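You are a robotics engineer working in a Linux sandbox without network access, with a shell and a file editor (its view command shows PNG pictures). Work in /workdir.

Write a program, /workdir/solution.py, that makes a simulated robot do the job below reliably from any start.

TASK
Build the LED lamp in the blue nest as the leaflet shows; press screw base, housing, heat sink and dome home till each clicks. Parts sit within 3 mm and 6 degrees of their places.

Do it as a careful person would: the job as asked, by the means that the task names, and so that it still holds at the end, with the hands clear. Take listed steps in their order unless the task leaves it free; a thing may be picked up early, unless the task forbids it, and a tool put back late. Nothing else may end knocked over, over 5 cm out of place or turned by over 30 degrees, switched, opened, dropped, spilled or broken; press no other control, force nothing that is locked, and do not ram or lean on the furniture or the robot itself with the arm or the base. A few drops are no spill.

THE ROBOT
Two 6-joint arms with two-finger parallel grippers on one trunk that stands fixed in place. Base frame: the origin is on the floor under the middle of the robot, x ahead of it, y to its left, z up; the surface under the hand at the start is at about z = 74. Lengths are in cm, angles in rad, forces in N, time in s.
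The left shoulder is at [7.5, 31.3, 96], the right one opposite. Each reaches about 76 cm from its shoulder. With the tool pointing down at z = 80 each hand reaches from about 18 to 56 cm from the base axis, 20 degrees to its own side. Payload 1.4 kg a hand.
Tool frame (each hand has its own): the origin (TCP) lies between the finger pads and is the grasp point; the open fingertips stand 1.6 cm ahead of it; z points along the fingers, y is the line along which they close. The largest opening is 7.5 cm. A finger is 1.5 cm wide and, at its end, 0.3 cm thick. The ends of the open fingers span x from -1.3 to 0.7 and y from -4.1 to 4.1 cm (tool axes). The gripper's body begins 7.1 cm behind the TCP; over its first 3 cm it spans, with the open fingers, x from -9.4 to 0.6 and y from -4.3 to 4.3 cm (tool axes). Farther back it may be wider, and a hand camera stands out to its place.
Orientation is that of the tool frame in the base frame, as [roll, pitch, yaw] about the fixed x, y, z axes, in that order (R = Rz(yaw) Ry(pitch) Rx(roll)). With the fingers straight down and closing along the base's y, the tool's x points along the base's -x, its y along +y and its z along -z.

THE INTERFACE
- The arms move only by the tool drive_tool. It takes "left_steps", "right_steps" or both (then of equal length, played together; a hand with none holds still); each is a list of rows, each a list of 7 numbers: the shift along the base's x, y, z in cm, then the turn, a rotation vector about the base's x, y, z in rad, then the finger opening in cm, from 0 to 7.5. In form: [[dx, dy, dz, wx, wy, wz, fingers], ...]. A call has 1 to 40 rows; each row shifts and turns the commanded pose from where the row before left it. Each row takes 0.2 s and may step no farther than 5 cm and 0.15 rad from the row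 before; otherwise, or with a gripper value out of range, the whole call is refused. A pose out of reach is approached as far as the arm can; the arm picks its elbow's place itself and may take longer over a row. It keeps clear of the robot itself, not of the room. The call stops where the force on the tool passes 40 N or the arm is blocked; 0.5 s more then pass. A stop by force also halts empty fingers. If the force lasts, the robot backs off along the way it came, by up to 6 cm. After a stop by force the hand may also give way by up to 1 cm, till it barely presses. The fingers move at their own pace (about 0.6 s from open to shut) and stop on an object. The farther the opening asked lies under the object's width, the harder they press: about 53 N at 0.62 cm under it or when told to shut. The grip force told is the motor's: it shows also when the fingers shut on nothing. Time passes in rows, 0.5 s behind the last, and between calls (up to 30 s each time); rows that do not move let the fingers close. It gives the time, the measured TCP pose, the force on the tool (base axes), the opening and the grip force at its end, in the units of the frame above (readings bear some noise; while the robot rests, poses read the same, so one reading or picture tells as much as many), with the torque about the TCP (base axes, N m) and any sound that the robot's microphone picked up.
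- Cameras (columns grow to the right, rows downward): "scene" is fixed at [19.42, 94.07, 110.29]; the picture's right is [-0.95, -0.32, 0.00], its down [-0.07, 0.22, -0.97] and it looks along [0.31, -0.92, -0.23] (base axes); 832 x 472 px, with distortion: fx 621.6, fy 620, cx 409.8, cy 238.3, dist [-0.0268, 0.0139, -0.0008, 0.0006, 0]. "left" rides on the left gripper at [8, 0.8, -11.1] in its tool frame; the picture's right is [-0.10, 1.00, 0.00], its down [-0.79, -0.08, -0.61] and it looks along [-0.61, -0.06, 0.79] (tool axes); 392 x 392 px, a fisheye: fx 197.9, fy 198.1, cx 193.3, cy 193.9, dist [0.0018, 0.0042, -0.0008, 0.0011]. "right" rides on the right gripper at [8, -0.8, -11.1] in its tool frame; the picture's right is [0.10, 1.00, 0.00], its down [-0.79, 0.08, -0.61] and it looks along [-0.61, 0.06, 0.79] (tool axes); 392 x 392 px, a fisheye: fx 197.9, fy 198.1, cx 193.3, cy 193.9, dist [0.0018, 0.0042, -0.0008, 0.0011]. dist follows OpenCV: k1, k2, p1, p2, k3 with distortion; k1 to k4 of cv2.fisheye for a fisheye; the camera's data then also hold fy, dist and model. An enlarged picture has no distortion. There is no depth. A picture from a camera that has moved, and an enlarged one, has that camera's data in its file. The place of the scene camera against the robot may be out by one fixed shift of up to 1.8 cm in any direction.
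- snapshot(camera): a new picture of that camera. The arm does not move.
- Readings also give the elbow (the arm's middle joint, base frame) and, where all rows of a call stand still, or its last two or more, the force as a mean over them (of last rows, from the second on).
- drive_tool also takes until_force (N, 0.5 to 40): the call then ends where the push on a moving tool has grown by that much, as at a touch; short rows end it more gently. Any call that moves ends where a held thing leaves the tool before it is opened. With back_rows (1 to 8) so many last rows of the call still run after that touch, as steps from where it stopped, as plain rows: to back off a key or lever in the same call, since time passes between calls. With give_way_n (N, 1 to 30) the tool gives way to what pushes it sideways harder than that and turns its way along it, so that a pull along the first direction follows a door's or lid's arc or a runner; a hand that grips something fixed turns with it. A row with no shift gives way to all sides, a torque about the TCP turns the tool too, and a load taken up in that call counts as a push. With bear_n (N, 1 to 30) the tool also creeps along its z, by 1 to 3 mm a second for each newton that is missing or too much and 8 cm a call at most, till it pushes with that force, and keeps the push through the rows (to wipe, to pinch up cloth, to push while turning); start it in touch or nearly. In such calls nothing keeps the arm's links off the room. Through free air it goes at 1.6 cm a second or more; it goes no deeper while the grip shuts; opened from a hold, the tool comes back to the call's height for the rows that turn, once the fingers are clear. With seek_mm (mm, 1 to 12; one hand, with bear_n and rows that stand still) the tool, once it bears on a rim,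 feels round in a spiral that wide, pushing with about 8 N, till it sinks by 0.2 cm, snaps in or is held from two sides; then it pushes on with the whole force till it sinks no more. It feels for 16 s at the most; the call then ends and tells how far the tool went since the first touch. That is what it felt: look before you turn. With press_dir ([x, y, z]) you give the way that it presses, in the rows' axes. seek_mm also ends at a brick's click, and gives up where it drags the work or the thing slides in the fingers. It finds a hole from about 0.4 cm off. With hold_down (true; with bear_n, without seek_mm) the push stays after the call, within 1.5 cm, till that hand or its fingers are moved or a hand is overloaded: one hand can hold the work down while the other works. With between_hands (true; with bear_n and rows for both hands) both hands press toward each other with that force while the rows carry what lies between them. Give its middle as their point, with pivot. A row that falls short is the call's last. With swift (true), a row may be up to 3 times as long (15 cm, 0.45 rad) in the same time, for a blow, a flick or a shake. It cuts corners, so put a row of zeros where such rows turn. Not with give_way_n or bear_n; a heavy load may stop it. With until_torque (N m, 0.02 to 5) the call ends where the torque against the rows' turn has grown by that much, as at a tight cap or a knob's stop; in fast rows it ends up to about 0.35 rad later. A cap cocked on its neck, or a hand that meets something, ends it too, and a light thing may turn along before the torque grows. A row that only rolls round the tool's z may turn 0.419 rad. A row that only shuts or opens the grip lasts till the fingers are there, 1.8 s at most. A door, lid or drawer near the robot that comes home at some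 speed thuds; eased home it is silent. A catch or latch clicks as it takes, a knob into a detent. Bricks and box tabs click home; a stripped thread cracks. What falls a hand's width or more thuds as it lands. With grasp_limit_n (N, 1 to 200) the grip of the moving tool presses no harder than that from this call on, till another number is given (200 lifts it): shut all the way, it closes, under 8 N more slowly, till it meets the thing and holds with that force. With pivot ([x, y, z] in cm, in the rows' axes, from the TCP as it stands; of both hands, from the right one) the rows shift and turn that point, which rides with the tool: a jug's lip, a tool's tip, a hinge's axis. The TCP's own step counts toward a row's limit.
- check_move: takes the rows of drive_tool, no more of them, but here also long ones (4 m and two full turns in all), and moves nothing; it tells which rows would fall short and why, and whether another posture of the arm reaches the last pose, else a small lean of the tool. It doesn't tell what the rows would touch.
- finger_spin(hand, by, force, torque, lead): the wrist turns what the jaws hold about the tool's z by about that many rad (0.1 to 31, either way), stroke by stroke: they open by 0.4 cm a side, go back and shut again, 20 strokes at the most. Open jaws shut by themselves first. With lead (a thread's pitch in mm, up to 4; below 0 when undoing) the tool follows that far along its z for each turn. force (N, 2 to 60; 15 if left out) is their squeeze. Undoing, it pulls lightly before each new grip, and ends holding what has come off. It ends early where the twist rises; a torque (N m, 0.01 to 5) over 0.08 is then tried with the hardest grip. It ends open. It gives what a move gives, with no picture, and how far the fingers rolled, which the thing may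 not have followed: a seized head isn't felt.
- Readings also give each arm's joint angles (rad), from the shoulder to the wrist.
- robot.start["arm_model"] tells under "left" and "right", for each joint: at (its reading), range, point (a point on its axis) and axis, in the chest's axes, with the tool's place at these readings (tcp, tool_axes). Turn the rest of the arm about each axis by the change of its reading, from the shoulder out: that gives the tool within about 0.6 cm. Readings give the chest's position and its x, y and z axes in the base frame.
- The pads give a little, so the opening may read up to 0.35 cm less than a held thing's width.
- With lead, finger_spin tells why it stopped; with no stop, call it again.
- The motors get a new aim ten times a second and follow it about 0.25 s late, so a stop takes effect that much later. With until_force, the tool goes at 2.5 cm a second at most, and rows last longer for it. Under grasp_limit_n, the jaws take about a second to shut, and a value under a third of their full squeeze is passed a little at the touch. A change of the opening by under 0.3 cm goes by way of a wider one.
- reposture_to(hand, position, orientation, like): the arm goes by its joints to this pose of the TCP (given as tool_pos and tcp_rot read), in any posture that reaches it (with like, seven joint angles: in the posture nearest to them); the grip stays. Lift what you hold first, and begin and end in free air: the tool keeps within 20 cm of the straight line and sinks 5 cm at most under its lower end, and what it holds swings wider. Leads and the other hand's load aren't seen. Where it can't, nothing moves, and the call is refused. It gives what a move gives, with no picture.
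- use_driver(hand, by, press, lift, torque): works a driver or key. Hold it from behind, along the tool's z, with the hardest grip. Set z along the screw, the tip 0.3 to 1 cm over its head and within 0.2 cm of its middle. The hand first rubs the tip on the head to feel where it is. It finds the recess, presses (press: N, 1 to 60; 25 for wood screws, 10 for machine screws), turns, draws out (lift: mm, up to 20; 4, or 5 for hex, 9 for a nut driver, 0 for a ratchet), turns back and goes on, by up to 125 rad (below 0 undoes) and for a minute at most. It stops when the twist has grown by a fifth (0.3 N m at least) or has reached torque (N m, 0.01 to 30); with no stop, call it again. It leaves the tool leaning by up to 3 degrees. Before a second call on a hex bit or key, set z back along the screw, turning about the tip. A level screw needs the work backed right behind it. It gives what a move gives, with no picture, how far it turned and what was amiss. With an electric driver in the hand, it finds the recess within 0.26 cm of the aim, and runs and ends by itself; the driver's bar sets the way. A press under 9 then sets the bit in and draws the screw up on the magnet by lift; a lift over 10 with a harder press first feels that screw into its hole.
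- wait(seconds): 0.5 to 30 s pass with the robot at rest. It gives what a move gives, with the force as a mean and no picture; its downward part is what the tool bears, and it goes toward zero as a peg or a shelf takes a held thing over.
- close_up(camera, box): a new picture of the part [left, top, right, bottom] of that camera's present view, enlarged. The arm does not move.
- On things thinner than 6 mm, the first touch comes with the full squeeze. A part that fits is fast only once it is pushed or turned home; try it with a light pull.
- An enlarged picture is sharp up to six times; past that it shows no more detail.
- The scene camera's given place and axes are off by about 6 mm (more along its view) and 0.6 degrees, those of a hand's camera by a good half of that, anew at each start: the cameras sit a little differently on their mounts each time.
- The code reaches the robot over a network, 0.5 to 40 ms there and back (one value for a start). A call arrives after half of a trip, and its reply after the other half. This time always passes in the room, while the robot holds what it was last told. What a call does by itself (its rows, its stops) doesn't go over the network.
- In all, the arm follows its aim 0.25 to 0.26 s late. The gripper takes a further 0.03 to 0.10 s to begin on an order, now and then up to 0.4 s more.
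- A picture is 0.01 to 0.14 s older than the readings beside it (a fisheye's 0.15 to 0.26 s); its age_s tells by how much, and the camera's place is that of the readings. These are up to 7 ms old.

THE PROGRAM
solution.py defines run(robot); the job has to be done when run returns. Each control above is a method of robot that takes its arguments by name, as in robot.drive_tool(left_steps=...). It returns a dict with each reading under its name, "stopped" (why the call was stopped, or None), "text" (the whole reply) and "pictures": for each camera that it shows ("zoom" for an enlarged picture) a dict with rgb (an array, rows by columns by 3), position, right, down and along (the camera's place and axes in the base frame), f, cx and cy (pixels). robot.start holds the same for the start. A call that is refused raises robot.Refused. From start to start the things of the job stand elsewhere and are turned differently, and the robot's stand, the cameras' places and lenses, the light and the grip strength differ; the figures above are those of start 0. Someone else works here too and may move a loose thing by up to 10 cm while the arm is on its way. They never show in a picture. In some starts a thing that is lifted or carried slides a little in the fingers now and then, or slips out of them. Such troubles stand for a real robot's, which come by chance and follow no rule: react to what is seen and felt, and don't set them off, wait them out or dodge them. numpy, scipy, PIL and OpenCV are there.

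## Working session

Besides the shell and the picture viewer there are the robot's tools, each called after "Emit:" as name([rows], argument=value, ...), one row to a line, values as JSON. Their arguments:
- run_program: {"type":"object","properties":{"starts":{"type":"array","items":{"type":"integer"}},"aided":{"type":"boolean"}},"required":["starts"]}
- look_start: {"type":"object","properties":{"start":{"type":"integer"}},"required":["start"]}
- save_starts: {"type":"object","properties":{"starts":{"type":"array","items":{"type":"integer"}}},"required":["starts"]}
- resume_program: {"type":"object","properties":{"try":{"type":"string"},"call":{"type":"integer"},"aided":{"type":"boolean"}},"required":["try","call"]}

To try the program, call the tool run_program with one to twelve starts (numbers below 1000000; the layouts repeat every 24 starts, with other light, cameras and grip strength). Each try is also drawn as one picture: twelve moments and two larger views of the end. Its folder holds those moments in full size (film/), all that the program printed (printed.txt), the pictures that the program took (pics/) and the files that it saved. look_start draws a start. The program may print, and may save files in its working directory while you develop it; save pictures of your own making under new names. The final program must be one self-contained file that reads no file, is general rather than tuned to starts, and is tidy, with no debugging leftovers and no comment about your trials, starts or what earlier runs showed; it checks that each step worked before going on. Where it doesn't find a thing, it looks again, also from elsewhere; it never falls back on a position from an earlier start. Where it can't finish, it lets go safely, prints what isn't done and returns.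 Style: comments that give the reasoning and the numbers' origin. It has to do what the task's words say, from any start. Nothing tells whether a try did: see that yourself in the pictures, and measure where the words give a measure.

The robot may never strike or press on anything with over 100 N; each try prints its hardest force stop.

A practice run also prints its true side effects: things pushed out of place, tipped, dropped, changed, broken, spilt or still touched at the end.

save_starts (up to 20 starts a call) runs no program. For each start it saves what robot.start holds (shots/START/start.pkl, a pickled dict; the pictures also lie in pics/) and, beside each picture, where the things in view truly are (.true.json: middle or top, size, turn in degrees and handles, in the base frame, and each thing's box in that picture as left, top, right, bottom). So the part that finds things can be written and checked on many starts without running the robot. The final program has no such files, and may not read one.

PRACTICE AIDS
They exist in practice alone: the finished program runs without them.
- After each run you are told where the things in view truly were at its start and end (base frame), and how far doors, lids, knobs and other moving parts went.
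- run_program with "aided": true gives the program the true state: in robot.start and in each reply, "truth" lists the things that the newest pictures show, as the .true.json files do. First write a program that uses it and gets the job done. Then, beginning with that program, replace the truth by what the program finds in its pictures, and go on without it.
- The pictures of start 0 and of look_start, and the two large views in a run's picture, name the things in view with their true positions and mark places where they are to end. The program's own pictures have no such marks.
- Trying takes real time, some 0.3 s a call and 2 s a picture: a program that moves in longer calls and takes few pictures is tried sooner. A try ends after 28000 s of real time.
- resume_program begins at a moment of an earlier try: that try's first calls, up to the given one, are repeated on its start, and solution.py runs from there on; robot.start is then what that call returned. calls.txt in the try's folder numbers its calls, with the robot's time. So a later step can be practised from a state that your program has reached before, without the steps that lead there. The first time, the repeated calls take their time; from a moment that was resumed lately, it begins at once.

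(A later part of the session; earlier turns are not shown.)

```bash
cd /workdir/dev; wc -l src/*.py; cat src/0_head.py src/1_vision.py
```

```text
   16 src/0_head.py
  410 src/1_vision.py
  169 src/2_shapes.py
  174 src/3_arm.py
  109 src/4_find.py
  425 src/5_job.py
 1303 total
"""Builds the LED lamp in the blue nest, in the leaflet's order.

The joint readings are out by millimetres and degrees, while the parts fit with half a
millimetre of play. So every grip and every insertion is steered by sight: the known
shapes of nest and parts are fitted to the edges in close-ups from the hand cameras.
One hand carries a part; the other watches from the side, which gives the depth that
one camera lacks. Lengths are in cm, angles in rad, forces in N.
"""

import time
from dataclasses import dataclass

import cv2
import numpy as np
from scipy.spatial import ConvexHull
from scipy.spatial.transform import Rotation
# ---------------------------------------------------------------- poses (4 x 4, cm)

UP = np.array([0.0, 0.0, 1.0])


def turn(vector):
    return cv2.Rodrigues(np.array(vector, float))[0]


def turn_vector(matrix):
    return Rotation.from_matrix(matrix).as_rotvec()


def pose(place=(0, 0, 0), axes=None):
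    T = np.eye(4)
    T[:3, 3] = place
    if axes is not None:
        T[:3, :3] = axes
    return T


def inverse(T):
    return pose(-T[:3, :3].T @ T[:3, 3], T[:3, :3].T)


def apply(T, points):
    return np.asarray(points, float) @ T[:3, :3].T + T[:3, 3]


def unit(v):
    v = np.asarray(v, float)
    return v / np.maximum(np.linalg.norm(v, axis=-1, keepdims=True), 1e-12)


def spun(angle):
    return pose(axes=turn(angle * UP))


def raised(T, height):
    return pose(height * UP) @ T


def heading(T):
    return np.arctan2(T[1, 0], T[0, 0])


def lean(T):
    return np.arccos(np.clip(T[2, 2], -1, 1))


def wrapped(angle, period=2 * np.pi):
    return (angle + period / 2) % period - period / 2


def ring(radius, height, count=16):
    a = np.arange(count) * 2 * np.pi / count
    return np.c_[radius * np.cos(a), radius * np.sin(a), np.full(count, float(height))]


def difference(A, B):
    """Shift and rotation vector, in the outer frame, that lead from pose B to pose A."""
    return np.r_[A[:3, 3] - B[:3, 3], turn_vector(A[:3, :3] @ B[:3, :3].T)]


def moved(T, step):
    return pose(T[:3, 3] + step[:3], turn(step[3:]) @ T[:3, :3])


# ---------------------------------------------------------------- solids


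class Lathe:
    """A solid of revolution. Profile rows are (radius, height, whether an edge shows there)."""

    def __init__(self, profile, at=(0, 0, 0), outline=True, count=48):
        self.profile = np.array(profile, float)
        self.at = np.array(at, float)
        self.outline = outline
        self.count = count
        self.per_side = np.ceil(np.abs(np.diff(self.profile[:, 1])) / 0.2 - 0.3).astype(int)

    def edges(self, eye):
        """Points and tangents of its sharp rims and of its outline as seen from eye."""
        eye = eye - self.at
        points = [ring(r, z, self.count) for r, z, sharp in self.profile if sharp]
        tangents = [np.cross(UP, ring(1, 0, self.count))] * len(points)
        if self.outline and self.per_side.sum():
            k = np.repeat(np.arange(len(self.per_side)), self.per_side)
            s = np.concatenate([(np.arange(n) + 0.5) / n for n in self.per_side if n])
            dr, dz = (self.profile[k + 1] - self.profile[k])[:, :2].T
            r, z = self.profile[k, 0] + s * dr, self.profile[k, 1] + s * dz
            # The outline lies where the surface normal is square to the line of sight.
            cosine = (r + dr / dz * (eye[2] - z)) / max(np.hypot(eye[0], eye[1]), 1e-6)
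            half = np.where(np.abs(cosine) < 0.95, np.arccos(np.clip(cosine, -1, 1)), np.nan)
            for b in np.arctan2(eye[1], eye[0]) + np.array([half, -half]):
                points.append(np.c_[r * np.cos(b), r * np.sin(b), z])
                tangents.append(unit(np.c_[dr * np.cos(b), dr * np.sin(b), dz]))
        if not points:
            return np.zeros((0, 3)), np.zeros((0, 3))
        return np.vstack(points) + self.at, np.vstack(tangents)

    def depth(self, eye, rays):
        """Distance along each unit ray to the first hit, or infinity."""
        o = eye - self.at
        result = np.full(len(rays), np.inf)
        size = np.hypot(self.profile[:, 0], self.profile[:, 1]).max()
        near = o @ o - (rays @ o) ** 2 < size ** 2
        d = rays[near]
        r0, z0 = self.profile[:-1, 0, None], self.profile[:-1, 1, None]
        dr, dz = np.diff(self.profile[:, 0])[:, None], np.diff(self.profile[:, 1])[:, None]
        dz = np.where(np.abs(dz) < 1e-3, 1e-3, dz)
        # Each profile segment is a cone: dz * radius = u + v * distance.
        u, v = r0 * dz + dr * (o[2] - z0), dr * d[:, 2]
        a = dz ** 2 * (d[:, 0] ** 2 + d[:, 1] ** 2) - v ** 2
        b = dz ** 2 * (d[:, :2] @ o[:2]) - u * v
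        c = dz ** 2 * (o[:2] @ o[:2]) - u ** 2
        with np.errstate(invalid="ignore", divide="ignore"):
            root = np.sqrt(b * b - a * c)
            t = np.array([(-b - root) / a, (-b + root) / a])
            s = (o[2] + t * d[:, 2] - z0) / dz
            result[near] = np.where((s >= 0) & (s <= 1) & (t > 0), t, np.inf).min(axis=(0, 1))
        return result


class Block:
    """A box between two corners. With show=False it only hides what lies behind it."""

    def __init__(self, low, high, show=True, spacing=0.15):
        self.low, self.high = np.array(low, float), np.array(high, float)
        self.counts = (((self.high - self.low) / spacing).astype(int) * show).tolist()

    def edges(self, eye):
        points, tangents = [np.zeros((0, 3))], [np.zeros((0, 3))]
        for axis, n in enumerate(self.counts):
            for corner in ((0, 0), (0, 1), (1, 0), (1, 1)) if n > 1 else ():
                share = np.tile(np.insert(np.array(corner, float), axis, 0), (n, 1))
                share[:, axis] = (np.arange(n) + 1) / (n + 1)
                points.append(self.low + share * (self.high - self.low))
                tangents.append(np.tile(np.eye(3)[axis], (n, 1)))
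        return np.vstack(points), np.vstack(tangents)

    def depth(self, eye, rays):
        with np.errstate(invalid="ignore", divide="ignore"):
            a, b = (self.low - eye) / rays, (self.high - eye) / rays
            enter, leave = np.minimum(a, b).max(axis=1), np.maximum(a, b).min(axis=1)
            return np.where((enter < leave) & (enter > 0), enter, np.inf)


class Slab(Block):
    """A plate with rounded edges: only its outline is sharp in a picture."""

    def __init__(self, low, high, radius):
        super().__init__(np.array(low) + 0.4 * radius, np.array(high) - 0.4 * radius)
        self.core = Block(np.array(low) + radius, np.array(high) - radius, spacing=0.35)
        self.radius = radius

    def edges(self, eye):
        points, tangents = self.core.edges(eye)
        outward = np.sign(points - (self.low + self.high) / 2) * (1 - tangents)
        normal = unit(np.cross(tangents, points - eye))
        normal *= np.sign(np.sum(normal * outward, axis=1))[:, None]
        points = points + self.radius * normal
        points[(normal * outward < -1e-9).any(axis=1)] = np.nan
        return points, tangents


class Hull:
    """A convex solid that only hides what lies behind it."""

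    def __init__(self, corners):
        self.faces = np.unique(ConvexHull(corners).equations.round(6), axis=0)

    def hit(self, eye, rays):
        """Distance along each ray to the solid, and the number of the face that it meets."""
        slope = rays @ self.faces[:, :3].T
        far = -(self.faces[:, :3] @ eye + self.faces[:, 3]) / np.where(slope == 0, 1e-12, slope)
        enter = np.where(slope < 0, far, -np.inf)
        leave = np.where(slope < 0, np.inf, far).min(axis=1)
        first = enter.max(axis=1)
        return np.where((first < leave) & (first > 0), first, np.inf), enter.argmax(axis=1)

    def depth(self, eye, rays):
        return self.hit(eye, rays)[0]


class Wire:
    """A chain of straight edges that hides nothing."""

    def __init__(self, corners):
        corners = np.array(corners, float)
        sides = np.diff(corners, axis=0)
        share = np.linspace(0.15, 0.85, 12)[:, None, None]
        self.points = (corners[:-1] + share * sides).reshape(-1, 3)
        self.tangents = np.tile(unit(sides), (len(share), 1))

    def edges(self, eye):
        return self.points, self.tangents

    def depth(self, eye, rays):
        return np.full(len(rays), np.inf)


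# ---------------------------------------------------------------- pictures and fitting


class Node:
    """A pose to be fitted: a camera, or a thing made of solids.

    shift (cm) and tilt (rad) say how far it may lie from the first guess, as one
    number or one for each axis; with no shift the pose is taken as known.
    """

    def __init__(self, T, solids=(), shift=0.0, tilt=0.0, show=True):
        self.T, self.guess = T.copy(), T.copy()
        self.solids, self.show = solids, show
        self.spread = np.r_[np.ones(3) * shift, np.ones(3) * tilt] + 1e-6
        self.free = np.any(shift)
        self.seen = self.matched = 0
        self.error = self.spread

    @property
    def quality(self):
        """The share of its visible edge points that the pictures bear out."""
        return self.matched / max(self.seen, 20)

    def edges(self, eye):
        points, tangents = zip(*(solid.edges(apply(inverse(self.T), eye)) for solid in self.solids))
        return apply(self.T, np.vstack(points)), np.vstack(tangents) @ self.T[:3, :3].T

    def depth(self, eye, rays):
        eye, rays = apply(inverse(self.T), eye), rays @ self.T[:3, :3]
        return np.min([solid.depth(eye, rays) for solid in self.solids], axis=0)


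class View:
    """One picture with its lens, and the camera's pose as the robot reads it."""

    def __init__(self, picture):
        self.rgb = np.asarray(picture["rgb"], np.float32)
        self.size = np.array(self.rgb.shape[1::-1])
        self.focal = np.array([picture["f"], picture.get("fy", picture["f"])], float)
        self.middle = np.array([picture["cx"], picture["cy"]], float)
        self.fisheye = picture["dist"] if picture.get("model") == "fisheye" else None
        axes = np.array([picture["right"], picture["down"], picture["along"]], float).T
        self.read = pose(picture["position"], Rotation.from_matrix(axes).as_matrix())

    def _bend(self, angle):
        return 1 + sum(k * angle ** (2 * i + 2) for i, k in enumerate(self.fisheye))

    def pixels(self, points):
        """Where points, given in the camera's frame, lie in the picture."""
        if self.fisheye is None:
            flat = points[..., :2] / np.maximum(points[..., 2:], 1e-3)
        else:
            r = np.maximum(np.linalg.norm(points[..., :2], axis=-1, keepdims=True), 1e-9)
            angle = np.arctan2(r, points[..., 2:])
            flat = points[..., :2] / r * angle * self._bend(angle)
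        return flat * self.focal + self.middle

    def rays(self, pixels):
        flat = (np.asarray(pixels, float) - self.middle) / self.focal
        if self.fisheye is None:
            return unit(np.concatenate([flat, np.ones_like(flat[..., :1])], axis=-1))
        r = angle = np.maximum(np.linalg.norm(flat, axis=-1, keepdims=True), 1e-9)
        for _ in range(3):
            angle = r / self._bend(angle)
        return np.concatenate([flat / r * np.sin(angle), np.cos(angle)], axis=-1)

    def holds(self, pixels, margin=3):
        inside = ((pixels > margin) & (pixels < self.size - 1 - margin)).all(axis=-1)
        if self.fisheye is not None:  # the lit disc ends 1.07 rad off the axis
            inside &= np.linalg.norm((pixels - self.middle) / self.focal, axis=-1) < 1.04
        return inside

    def colours(self, pixels, image=None):
        grid = np.asarray(pixels, np.float32)
        flat = grid.reshape(len(grid), -1, 2)
        image = self.rgb if image is None else image
        values = cv2.remap(image, flat, None, cv2.INTER_LINEAR, borderMode=cv2.BORDER_REPLICATE)
        return values.reshape(grid.shape[:-1] + image.shape[2:])


def visible_edges(view, camera, thing, things):
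    """The thing's edge points in sight: index, place, pixel and the edge's normal there."""
    eye, back = camera[:3, 3], inverse(camera)
    points, tangents = thing.edges(eye)
    index = np.flatnonzero(view.holds(view.pixels(apply(back, points))))
    for other in things:
        sight = points[index] - eye
        far = np.linalg.norm(sight, axis=1)
        index = index[other.depth(eye, sight / far[:, None]) > far - 0.04]
    points, tangents = points[index], tangents[index]
    pixels = view.pixels(apply(back, points))
    along = unit(view.pixels(apply(back, points + 0.01 * tangents)) - pixels)
    return index, points, pixels, np.c_[-along[:, 1], along[:, 0]]


def find_steps(view, pixels, normals, reach):
    """Colour steps across each edge point: their offsets (px) and how clear they are (0 to 1)."""
    offsets = np.arange(-reach - 3.0, reach + 4)
    along = np.c_[normals[:, 1], -normals[:, 0]]
    # Averaging along the edge takes the grain out without blurring the step.
    sideways = np.linspace(-3, 3, 5) if view.fisheye is None else np.linspace(-1, 1, 3)
    grid = (pixels[:, None, None] + offsets[None, :, None, None] * normals[:, None, None]
            + sideways[None, None, :, None] * along[:, None, None])
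    line = view.colours(grid).mean(axis=2)
    slope = 0.7 * (line[:, 3:-1] - line[:, 1:-3]) + 0.3 * (line[:, 4:] - line[:, :-4])
    slope = np.linalg.norm(slope, axis=2)
    before, at, after = slope[:, :-2], slope[:, 1:-1], slope[:, 2:]
    peak = (at > before) & (at >= after)
    place = offsets[3:-3] + np.where(
        peak, 0.5 * (after - before) / np.maximum(2 * at - before - after, 1e-6), 0)
    clear = np.maximum(at - 6, 0)  # grain alone gives steps of up to about 6 grey levels
    return place, np.where(peak, clear / (clear + 15), 0)


def match_edges(view, pixels, normals, width):
    """For each edge point, the offset of the likeliest step within about width px, and its weight."""
    place, clear = find_steps(view, pixels, normals, int(2.5 * width + 1))
    score = clear * np.exp(-0.5 * (place / width) ** 2)
    best = score.argmax(axis=1)
    rows = np.arange(len(best))
    score, total = score[rows, best], score.sum(axis=1)
    return place[rows, best], score * score / (total + 0.05), clear[rows, best]


def fit(shots, things, start=0.3):
    """Move the free cameras and things until their edges lie on the pictures' edges.

    shots are (view, camera) pairs. Edges are first sought about start cm from where
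    they are expected, then in an ever narrower band, down to about a pixel.
    """
    cameras = list({id(camera): camera for _, camera in shots}.values())
    free = [node for node in cameras + list(things) if node.free]
    slot = {id(node): slice(6 * i, 6 * i + 6) for i, node in enumerate(free)}
    prior = np.concatenate([node.spread for node in free]) ** -2
    rounds = int(np.log(start / 0.012) / np.log(1.45)) + 3
    for band in start / 1.45 ** np.maximum(np.arange(rounds) - 1, 0):
        normal_matrix = np.diag(prior)
        pull = prior * np.concatenate([difference(node.guess, node.T) for node in free])
        for node in cameras + list(things):
            node.seen = node.matched = 0
        for view, camera in shots:
            back = inverse(camera.T)
            for thing in things:
                if not thing.show or not (thing.free or camera.free):
                    continue
                _, points, pixels, normals = visible_edges(view, camera.T, thing, things)
                if len(points) < 3:
                    continue
                # Pixels that an edge moves along its normal for each cm along x, y and z.
                nudged = view.pixels(apply(back, points[:, None] + 0.01 * np.eye(3)))
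                gain = np.einsum("nij,nj->ni", nudged - pixels[:, None], normals) / 0.01
                scale = np.median(np.linalg.norm(gain, axis=1))
                width = max(band * scale, 1.2 if view.fisheye is None else 0.8)
                offset, weight, clear = match_edges(view, pixels, normals, width)
                rows = np.zeros((len(points), len(prior)))
                for node, sign in ((thing, 1), (camera, -1)):
                    node.seen += len(points)
                    node.matched += int(np.sum((np.abs(offset) < width) & (clear > 0.15)))
                    if node.free:
                        lever = points - node.T[:3, 3]
                        rows[:, slot[id(node)]] = sign * np.c_[gain, np.cross(lever, gain)]
                weight = 0.15 * weight / width ** 2  # neighbouring points share their errors
                normal_matrix += rows.T @ (rows * weight[:, None])
                pull += rows.T @ (weight * offset)
        covariance = np.linalg.inv(normal_matrix)
        step = covariance @ pull
        for node in free:
            node.T = moved(node.T, step[slot[id(node)]])
            node.error = np.sqrt(np.diag(covariance))[slot[id(node)]]


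def edge_field(view, shrink):
    """How clearly an edge runs through each pixel of the shrunk picture, as a vector at twice
    the edge normal's angle, so that light-to-dark and dark-to-light count alike."""
    small = cv2.resize(view.rgb, None, fx=1 / shrink, fy=1 / shrink, interpolation=cv2.INTER_AREA)
    gx, gy = (cv2.Sobel(small, cv2.CV_32F, *order, ksize=3) / 4 for order in ((1, 0), (0, 1)))
    field = np.dstack([(gx * gx - gy * gy).sum(axis=2), 2 * (gx * gy).sum(axis=2)])
    strength = np.maximum(np.sqrt(np.linalg.norm(field, axis=2, keepdims=True)) - 6, 0)
    return cv2.GaussianBlur((unit(field) * strength / (strength + 30)).astype(np.float32), (0, 0), 1.0)


def search(view, camera, guesses, others=(), reach=2.0, grain=0.12):
    """Slide each guessed thing up to reach cm across the picture, in steps of grain cm.

    Gives the best match as (score from 0 to 1, pose).
    """
    eye, back = camera[:3, 3], inverse(camera)
    middle = guesses[0].T[:3, 3]
    scale = view.focal[0] / np.linalg.norm(middle - eye)
    shrink = max(1.0, grain * scale)
    n = int(reach * scale / shrink) + 1
    field = np.pad(edge_field(view, shrink), ((n, n + 1), (n, n + 1), (0, 0)))
    best = (0.0, guesses[0].T)
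    for thing in guesses:
        _, points, pixels, normals = visible_edges(view, camera, thing, [thing, *others])
        if len(points) < 10:
            continue
        doubled = np.c_[normals[:, 0] ** 2 - normals[:, 1] ** 2, 2 * normals[:, 0] * normals[:, 1]]
        cells = np.round((pixels + 0.5) / shrink - 0.5).astype(int)
        score = sum(field[v:v + 2 * n + 1, u:u + 2 * n + 1] @ d
                    for (u, v), d in zip(cells, doubled.astype(np.float32))) / len(points)
        row, column = np.unravel_index(score.argmax(), score.shape)
        if score[row, column] > best[0]:
            centre = apply(back, points.mean(axis=0))
            ray = view.rays(view.pixels(centre) + shrink * np.array([column - n, row - n]))
            shift = camera[:3, :3] @ (ray * np.linalg.norm(centre) - centre)
            best = (float(score[row, column]), pose(shift) @ thing.T)
    return best
```

```bash
cd /workdir/dev; cat src/2_shapes.py src/3_arm.py
```

```text
# ---------------------------------------------------------------- the things of the job
# All sizes were measured in close-ups. A thing's origin is the middle of its foot.

TABLE = 74.0
WORK_AREA = ((18, 72), (-52, 52))  # x and y: from the robot's stand to the end of its reach


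def is_green(rgb):
    r, g, b = np.moveaxis(rgb, -1, 0)
    return (g > 1.2 * r + 22) & (g > 0.95 * b)


def is_blue(rgb):
    r, g, b = np.moveaxis(rgb, -1, 0)
    return (b > 1.2 * r + 8) & (b > 1.08 * g)


def is_yellow(rgb):
    r, g, b = np.moveaxis(rgb, -1, 0)
    return (r > 1.25 * b + 25) & (g > 1.1 * b + 15)


def is_black(rgb):
    return rgb.max(axis=-1) < 75


def is_pale(rgb):
    return (rgb.min(axis=-1) > 85) & ~is_green(rgb) & ~is_blue(rgb)


def is_metal(rgb):
    return (rgb[..., 0] > 55) & ~is_green(rgb) & ~is_blue(rgb)


def is_hollow(rgb):
    return is_green(rgb) | is_black(rgb)


@dataclass(eq=False)
class Kind:
    """A thing's shape and looks, and for a part, how it is held and where it goes."""

    name: str
    solids: list
    radius: float
    height: float
    marks: list = ()  # (points, colour test, share of the points that must pass)
    keyed: bool = False  # whether its turn about its own axis shows in its outline
    widths: tuple = ()  # between the fingers: across its y and, if that differs, across its x
    tips: float = 0.0  # height of the fingertips on it: clear of what it goes into
    squeeze: float = 40.0
    on: "Kind" = None  # the thing that it goes on or into
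    seat: float = 0.0  # its height over that thing's foot when it is home
    entry: float = 0.0  # how far above its seat it first can touch
    clicks: bool = False

    def width(self, grip):
        return self.widths[-1 if abs(grip[0, 1]) > 0.7 else 0]

    def bounds(self, margin=0.0):
        r = self.radius + margin
        return np.vstack([ring(r, -margin / 2), ring(r, self.height + margin / 2)])


NEST = Kind(
    "nest",
    [Slab((-5.47, -3.94, -0.06), (5.47, 3.94, 0.81), 0.12),
     Lathe([(2.4, 0.81, 1), (2.4, 3.4, 1), (1.55, 3.4, 1), (1.35, 3.19, 1), (1.35, 2, 0), (0, 2, 0)]),
     *(Lathe([(0.41, 0.81, 1), (0.41, 0.93, 0), (0.295, 1.04, 1), (0, 1.04, 0)], (x, y, 0), False, 12)
       for x in (-4.545, 4.545) for y in (-3.02, 3.02))],
    radius=6.7, height=3.4, keyed=True, marks=[(ring(2.0, 3.4), is_blue, 0.6)])

BASE = Kind(
    "screw base",
    [Lathe([(1.3, 0.7, 0), (1.3, 2.6, 1), (1.17, 2.6, 1), (1.17, 0.7, 0), (0, 0.7, 0)])],
    radius=1.3, height=2.6, marks=[(ring(1.235, 2.6), is_metal, 0.6)],
    widths=(2.6,), tips=1.75, on=NEST, seat=2.0, entry=1.0, clicks=True)

HOUSING = Kind(
    "lamp housing",
    [Lathe([(0, 0.07, 0), (1.12, 0.07, 1), (1.12, 0.8, 0), (1.44, 0.8, 1), (1.775, 1.69, 0),
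            (2.7, 3.14, 1), (2.7, 4.2, 1), (2.505, 4.2, 1), (2.505, 3.14, 0), (1.35, 1.2, 0),
            (1.35, 2.18, 1), (1.22, 2.18, 1), (1.22, 1, 0), (0, 1, 0)])],
    radius=2.7, height=4.2, marks=[(ring(2.6, 4.2), is_pale, 0.7), (ring(1.9, 4.2), is_metal, 0.7)],
    widths=(5.4,), tips=2.75, on=BASE, seat=1.8, entry=0.8, clicks=True)

SLEEVE = Kind(
    "driver sleeve",
    [Lathe([(0.9, 0, 0), (0.97, 0, 0), (1.045, 0.04, 1), (1.045, 4.3, 0), (0.995, 4.4, 1),
            (0.895, 4.4, 1), (0.895, 0, 0)])],
    radius=1.05, height=4.4, marks=[(ring(0.8, 4.4), is_black, 0.6)],
    widths=(2.1,), tips=3.2, squeeze=25.0, on=HOUSING, seat=1.0, entry=1.2)

BOARD = Kind(
    "driver board",
    [Block((-0.75, -0.08, 0), (0.75, 0.08, 4.25)), Block((-0.4, -0.08, 4.25), (0.4, 0.08, 5.8)),
     Block((-0.375, -0.52, 1.4), (0.375, 0.52, 2.25)),
     *(Lathe([(0, 2.72, 0), (0.25, 2.72, 1), (0.25, 3.76, 1), (0, 3.76, 0)], (0, y, 0), count=12)
       for y in (-0.35, 0.35))],
    radius=0.8, height=5.8, keyed=True, marks=[(ring(0.35, 1.85), is_yellow, 0.2)],
    widths=(0.16,), tips=4.65, squeeze=25.0, on=SLEEVE, seat=0.0, entry=4.4)

SINK = Kind(
    "heat sink",
    [Lathe([(1.1, 0.2, 1), (1.3, 0, 0), (2.33, 0, 0), (2.45, 0.12, 1), (2.45, 0.5, 0), (2.7, 0.5, 1),
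            (2.7, 1.4, 1), (2.357, 1.4, 1), (2.357, 1.875, 1), (2.243, 2, 1), (1.1, 2, 1),
            (1.1, 0.2, 0)])],
    radius=2.7, height=2.0, marks=[(ring(1.7, 2), is_metal, 0.7), (ring(0.6, 2), is_hollow, 0.6)],
    widths=(5.4,), tips=0.68, on=HOUSING, seat=3.7, entry=1.7, clicks=True)

DIODES = Kind(
    "diode board",
    [Lathe([(0, 0, 0), (2.05, 0, 1), (2.05, 0.16, 1), (0, 0.16, 0)]),
     Block((-0.8, -0.585, 0.16), (0.8, 0.585, 1.055)),
     Block((-0.45, -0.13, 1.055), (0.45, 0.13, 1.056), spacing=0.1)],
    radius=2.05, height=1.06, keyed=True, marks=[(ring(1.6, 0.22, 60), is_yellow, 0.12)],
    widths=(1.17, 1.6), tips=0.35, squeeze=25.0, on=BOARD, seat=4.7, entry=1.1)

DOME = Kind(
    "diffuser dome",
    [Lathe([(0, 0, 0), (2.75, 0, 1),
            *((2.75 * np.cos(a), 1.02 + 2.73 * np.sin(a), 0) for a in np.linspace(0, np.pi / 2, 25))])],
    radius=2.75, height=3.75,
    marks=[(np.vstack([ring(0.6, 3.6), ring(1.6, 3.2)]), is_pale, 0.9)],
    widths=(5.5,), tips=0.3, on=SINK, seat=1.4, entry=0.6, clicks=True)

HOLDER = Kind(
    "parts holder",
    [Slab((-8.5, -3.2, 0), (8.5, 3.2, 0.8), 0.2), Block((-1.24, -0.62, 0.8), (1.24, 0.62, 2.0)),
     Lathe([(2.0, 0.8, 1), (2.0, 2.0, 1), (1.55, 2.0, 1), (1.39, 1.83, 1), (1.39, 0.8, 0)], (5.38, 0, 0))],
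    radius=9.0, height=2.0, keyed=True)
ON_HOLDER = {BOARD: pose((0, 0, 0.8)), DIODES: pose((-5.2, 0, 1.8))}

PARTS = (BASE, HOUSING, SLEEVE, BOARD, SINK, DIODES, DOME)  # steps 2 to 8 of the leaflet

# Two pairs of ribs in the sleeve guide the driver board along the sleeve's x.
# Their tops slope in toward the slot.
RIBS = [Hull([(i * x, j * y, z) for x in (0.55, 0.9)
              for y, z in ((0.13, 0), (0.13, 3.95), (0.33, 4.3), (0.33, 0))])
        for i in (-1, 1) for j in (-1, 1)]

# A finger in the tool frame, with y counted from its pad: cross-sections as
# (z, least x, greatest x, thickness), and its outline as the hand's camera sees it.
FINGER = ((1.6, -0.6, 0.7, 0.3), (-1.35, -3.4, 0.7, 0.8), (-5.2, -9.4, 0.7, 3.0))
FINGER_OUTLINE = ((0.7, 1.55, -3.3), (0.7, 0.77, -1.25), (0.7, 0.29, 1.5), (0.62, 0.0, 1.55),
                  (-0.42, 0.0, 1.55), (-1.55, 0.0, 0.42))
PAD = np.array([-0.05, 0.0, 0.9])  # the middle of the pads' last 1.4 cm


def finger_corners(opening, side, sections=FINGER, margin=0.0):
    return np.array([(x, side * (opening / 2 + y), z + margin) for z, least, most, thick in sections
                     for x in (least - margin, most + margin) for y in (-margin, thick + margin)])


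def hand_solids(opening):
    """What the gripper hides, with a margin that keeps its own edges out of a fit."""
    return [Hull(finger_corners(opening, side, FINGER[i:i + 2], 0.07))
            for side in (-1, 1) for i in (0, 1)] + [Block((-9.4, -5, -20), (1, 5, -5.1), show=False)]


def hand_points(opening):
    """Points all over the fingers and the camera, to check the room round a grip."""
    fingers = np.array([finger_corners(opening, side).reshape(3, 4, 3) for side in (-1, 1)])
    share = np.linspace(0, 1, 5)[:, None, None, None, None]
    rails = fingers[:, :-1] + share * np.diff(fingers, axis=1)
    between = (rails[..., :2, :] + rails[..., 2:, :]) / 2
    camera = [(8.5 + x, y, -11.6 + z) for x, z in ((2.3, 0), (-2.3, 0), (0, 2.3), (0, -2.3))
              for y in (-2.4, 0, 2.4)]
    return np.vstack([rails.reshape(-1, 3), between.reshape(-1, 3), camera])
# ---------------------------------------------------------------- the arms


class Trouble(Exception):
    """A step did not work out; it may be tried again."""


def tool_axes(yaw, tilt):
    """Fingers down, then tipped forward by tilt, then turned to face along yaw."""
    return turn(yaw * UP) @ turn((0, -tilt, 0)) @ np.diag([-1.0, 1.0, -1.0])


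class Arm:
    """One arm: its kinematics, its commanded pose, and how far its readings are out."""

    def __init__(self, robot, side, readings, sounds):
        self.robot, self.side, self.readings, self.sounds = robot, side, readings, sounds
        self.sign = 1 if side == "left" else -1
        model = robot.start["arm_model"][side]
        chest = pose(readings["chest position"], np.array(readings["chest axes"]).T)
        self.real = real = np.linalg.norm(model["axis"], axis=1) > 0.5  # the model lists one joint too many
        self.zero, self.limits = np.array(model["at"])[real], np.array(model["range"])[real]
        self.pivots = apply(chest, model["point"])[real]
        self.hinges = unit(np.array(model["axis"])[real] @ chest[:3, :3].T)
        axes = Rotation.from_matrix(np.array(model["tool_axes"]).T).as_matrix()
        self.tool_at_zero = chest @ pose(model["tcp"], axes)
        self.lens = View(robot.start["pictures"][side])
        self.mount = inverse(self.read) @ self.lens.read
        self.drift = np.zeros(6)  # from the pose that is read to the true one
        self.aim = self.read
        self.fingers = min(self.opening, 7.5)

    @property
    def read(self):
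        axes = Rotation.from_euler("xyz", self.readings[self.side + "_tcp_rot"]).as_matrix()
        return pose(self.readings[self.side + "_tool_pos"], axes)

    @property
    def tool(self):
        return moved(self.read, self.drift)

    @property
    def camera(self):
        return self.tool @ self.mount

    @property
    def opening(self):
        return float(self.readings[self.side + "_opening"])

    @property
    def force(self):
        return np.array(self.readings[self.side + "_contact_force"], float)

    def hand(self):
        return Node(self.tool, hand_solids(self.opening), show=False)

    def camera_is_at(self, T):
        self.drift = difference(T @ inverse(self.mount), self.read)

    def bearing(self, place):
        return np.arctan2(*(place - self.pivots[0])[1::-1])

    def stretch(self, place):
        return np.linalg.norm((place - self.pivots[0])[:2])

    def _forward(self, angles):
        T, hinges, pivots = np.eye(4), [], []
        for hinge, pivot, angle in zip(self.hinges, self.pivots, angles - self.zero):
            hinges.append(T[:3, :3] @ hinge)
            pivots.append(apply(T, pivot))
            R = turn(hinge * angle)
            T = T @ pose(pivot - R @ pivot, R)
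        T = T @ self.tool_at_zero
        return T, np.c_[np.cross(hinges, T[:3, 3] - pivots), hinges].T

    def jacobian(self):
        return self._forward(np.array(self.readings[self.side + "_joint angles"])[self.real])[1]

    def reaches(self, T, margin=0.1):
        """Whether the tool gets to this pose with margin rad to spare in every joint."""
        goal = moved(T, -self.drift)
        low, high = self.limits[:, 0] + margin, self.limits[:, 1] - margin
        low[2] += 0.2 + 2 * margin  # a nearly straight elbow leaves no reach for corrections
        angles = np.array([-self.sign * self.bearing(T[:3, 3]), 0.6, 1.6, 0.5, 1.57, 0])
        scale = np.array([1, 1, 1, 20, 20, 20])  # a turn counts as at the hand's length
        for _ in range(30):
            now, jacobian = self._forward(angles)
            error, jacobian = difference(goal, now) * scale, jacobian * scale[:, None]
            if np.linalg.norm(error) < 0.02:
                return True
            step = np.linalg.solve(jacobian.T @ jacobian + np.eye(6), jacobian.T @ error)
            angles = np.clip(angles + step * min(1, 0.5 / np.abs(step).max()), low, high)
        return False

    def _call(self, control, **arguments):
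        reply = getattr(self.robot, control)(**arguments)
        self.sounds.extend(str(reply.get("heard") or "").replace(",", " ").split())
        return reply

    def drive(self, rows, **options):
        """Play rows of a step and a finger opening; gives the robot's reply."""
        steps = [[float(value) for value in row] for row in rows]
        reply = self._call("drive_tool", **{self.side + "_steps": steps}, **options)
        self.readings.update(reply)
        self.fingers = steps[-1][6]
        for row in steps:
            self.aim = moved(self.aim, np.array(row[:6]))
        if reply["stopped"]:  # the robot then takes up its command where it stands
            self.aim = self.read
        time.sleep(0.25)  # pictures are this much older than the readings
        return reply

    def step(self, step, pace=2.5, **options):
        """Shift and turn the command, by pace cm a row, easing in and out of long moves."""
        length = max(np.linalg.norm(step[:3]) / pace, np.linalg.norm(step[3:]) / 0.12)
        shares = np.ones(int(np.clip(np.ceil(length), 1, 36)))
        if length > 1 and pace > 1:
            shares = np.r_[0.25, 0.6, shares[1:], 0.6, 0.25]
        return self.drive([np.r_[step * s, self.fingers] for s in shares / shares.sum()], **options)

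    def go(self, T, pace=2.5):
        """Move straight through free air to a true pose."""
        reply = self.step(difference(moved(T, -self.drift), self.aim), pace)
        if reply["stopped"]:
            raise Trouble(f"the {self.side} arm was stopped: {reply['stopped']}")
        if np.linalg.norm(difference(self.aim, self.read)[:3]) > 1.2:  # more than friction explains
            self.aim = self.read

    def set_fingers(self, opening, rows=3, **options):
        widths = np.linspace(self.opening, min(opening, 7.5), rows + 1)[1:]
        return self.drive([np.r_[np.zeros(6), np.clip(w, 0, 7.5)] for w in widths], **options)

    def snapshot(self):
        return View(self._call("snapshot", camera=self.side)["pictures"][self.side])

    def close_up(self, points):
        """A close-up that holds these points, enlarged no more than the six times that are sharp."""
        seen = apply(inverse(self.camera), points)
        pixels = np.clip(self.lens.pixels(seen), 0, self.lens.size)
        low, high = pixels.min(axis=0), pixels.max(axis=0)
        # A close-up is flat, so away from the lens's axis a smaller box fills it.
        least = self.lens.size / 12 * max(unit(seen.mean(axis=0))[2], 0.5)
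        half = np.maximum((high - low) / 2, least)
        middle = np.clip((low + high) / 2, half, self.lens.size - half)
        box = [int(round(v)) for v in np.r_[middle - half, middle + half]]
        return View(self._call("close_up", camera=self.side, box=box)["pictures"]["zoom"])


class Steering:
    """Turns a seen error into a step that also takes up the joints' friction and play."""

    # Half of each joint's dead band, measured with the cameras against the nest.
    SLACK = np.array([5.5, 7.0, 2.0, 1.0, 3.0, 3.0]) / 1000

    def __init__(self, arm):
        self.arm = arm
        self.lead = difference(arm.aim, arm.tool)
        self.taken = np.linalg.solve(arm.jacobian(), difference(arm.aim, arm.read))

    def toward(self, goal, pace=0.5):
        """Take one step toward this true pose of the tool."""
        jacobian, lead = self.arm.jacobian(), difference(self.arm.aim, self.arm.tool)
        self.taken = np.clip(self.taken + np.linalg.solve(jacobian, lead - self.lead), -self.SLACK, self.SLACK)
        self.lead = lead
        error = difference(goal, self.arm.tool)
        turns = np.linalg.solve(jacobian, error)
        # The wrist moves in jerks of 0.01 rad, so smaller turns are left undone.
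        turns[3:] *= np.abs(turns[3:]) > 0.012
        turns[:3] = np.linalg.solve(jacobian[:3, :3], error[:3] - jacobian[:3, 3:] @ turns[3:])
        turns[:3] *= np.abs(turns[:3]) > 0.0005  # a quarter of a millimetre at the tool
        turns[2] -= np.clip(0.4 * turns[2], -0.001, 0.001)  # the elbow overshoots small steps
        way = np.sign(turns)
        turns += way * np.maximum(0.9 * self.SLACK - way * self.taken, 0)
        return self.arm.step(jacobian @ turns, pace)
```

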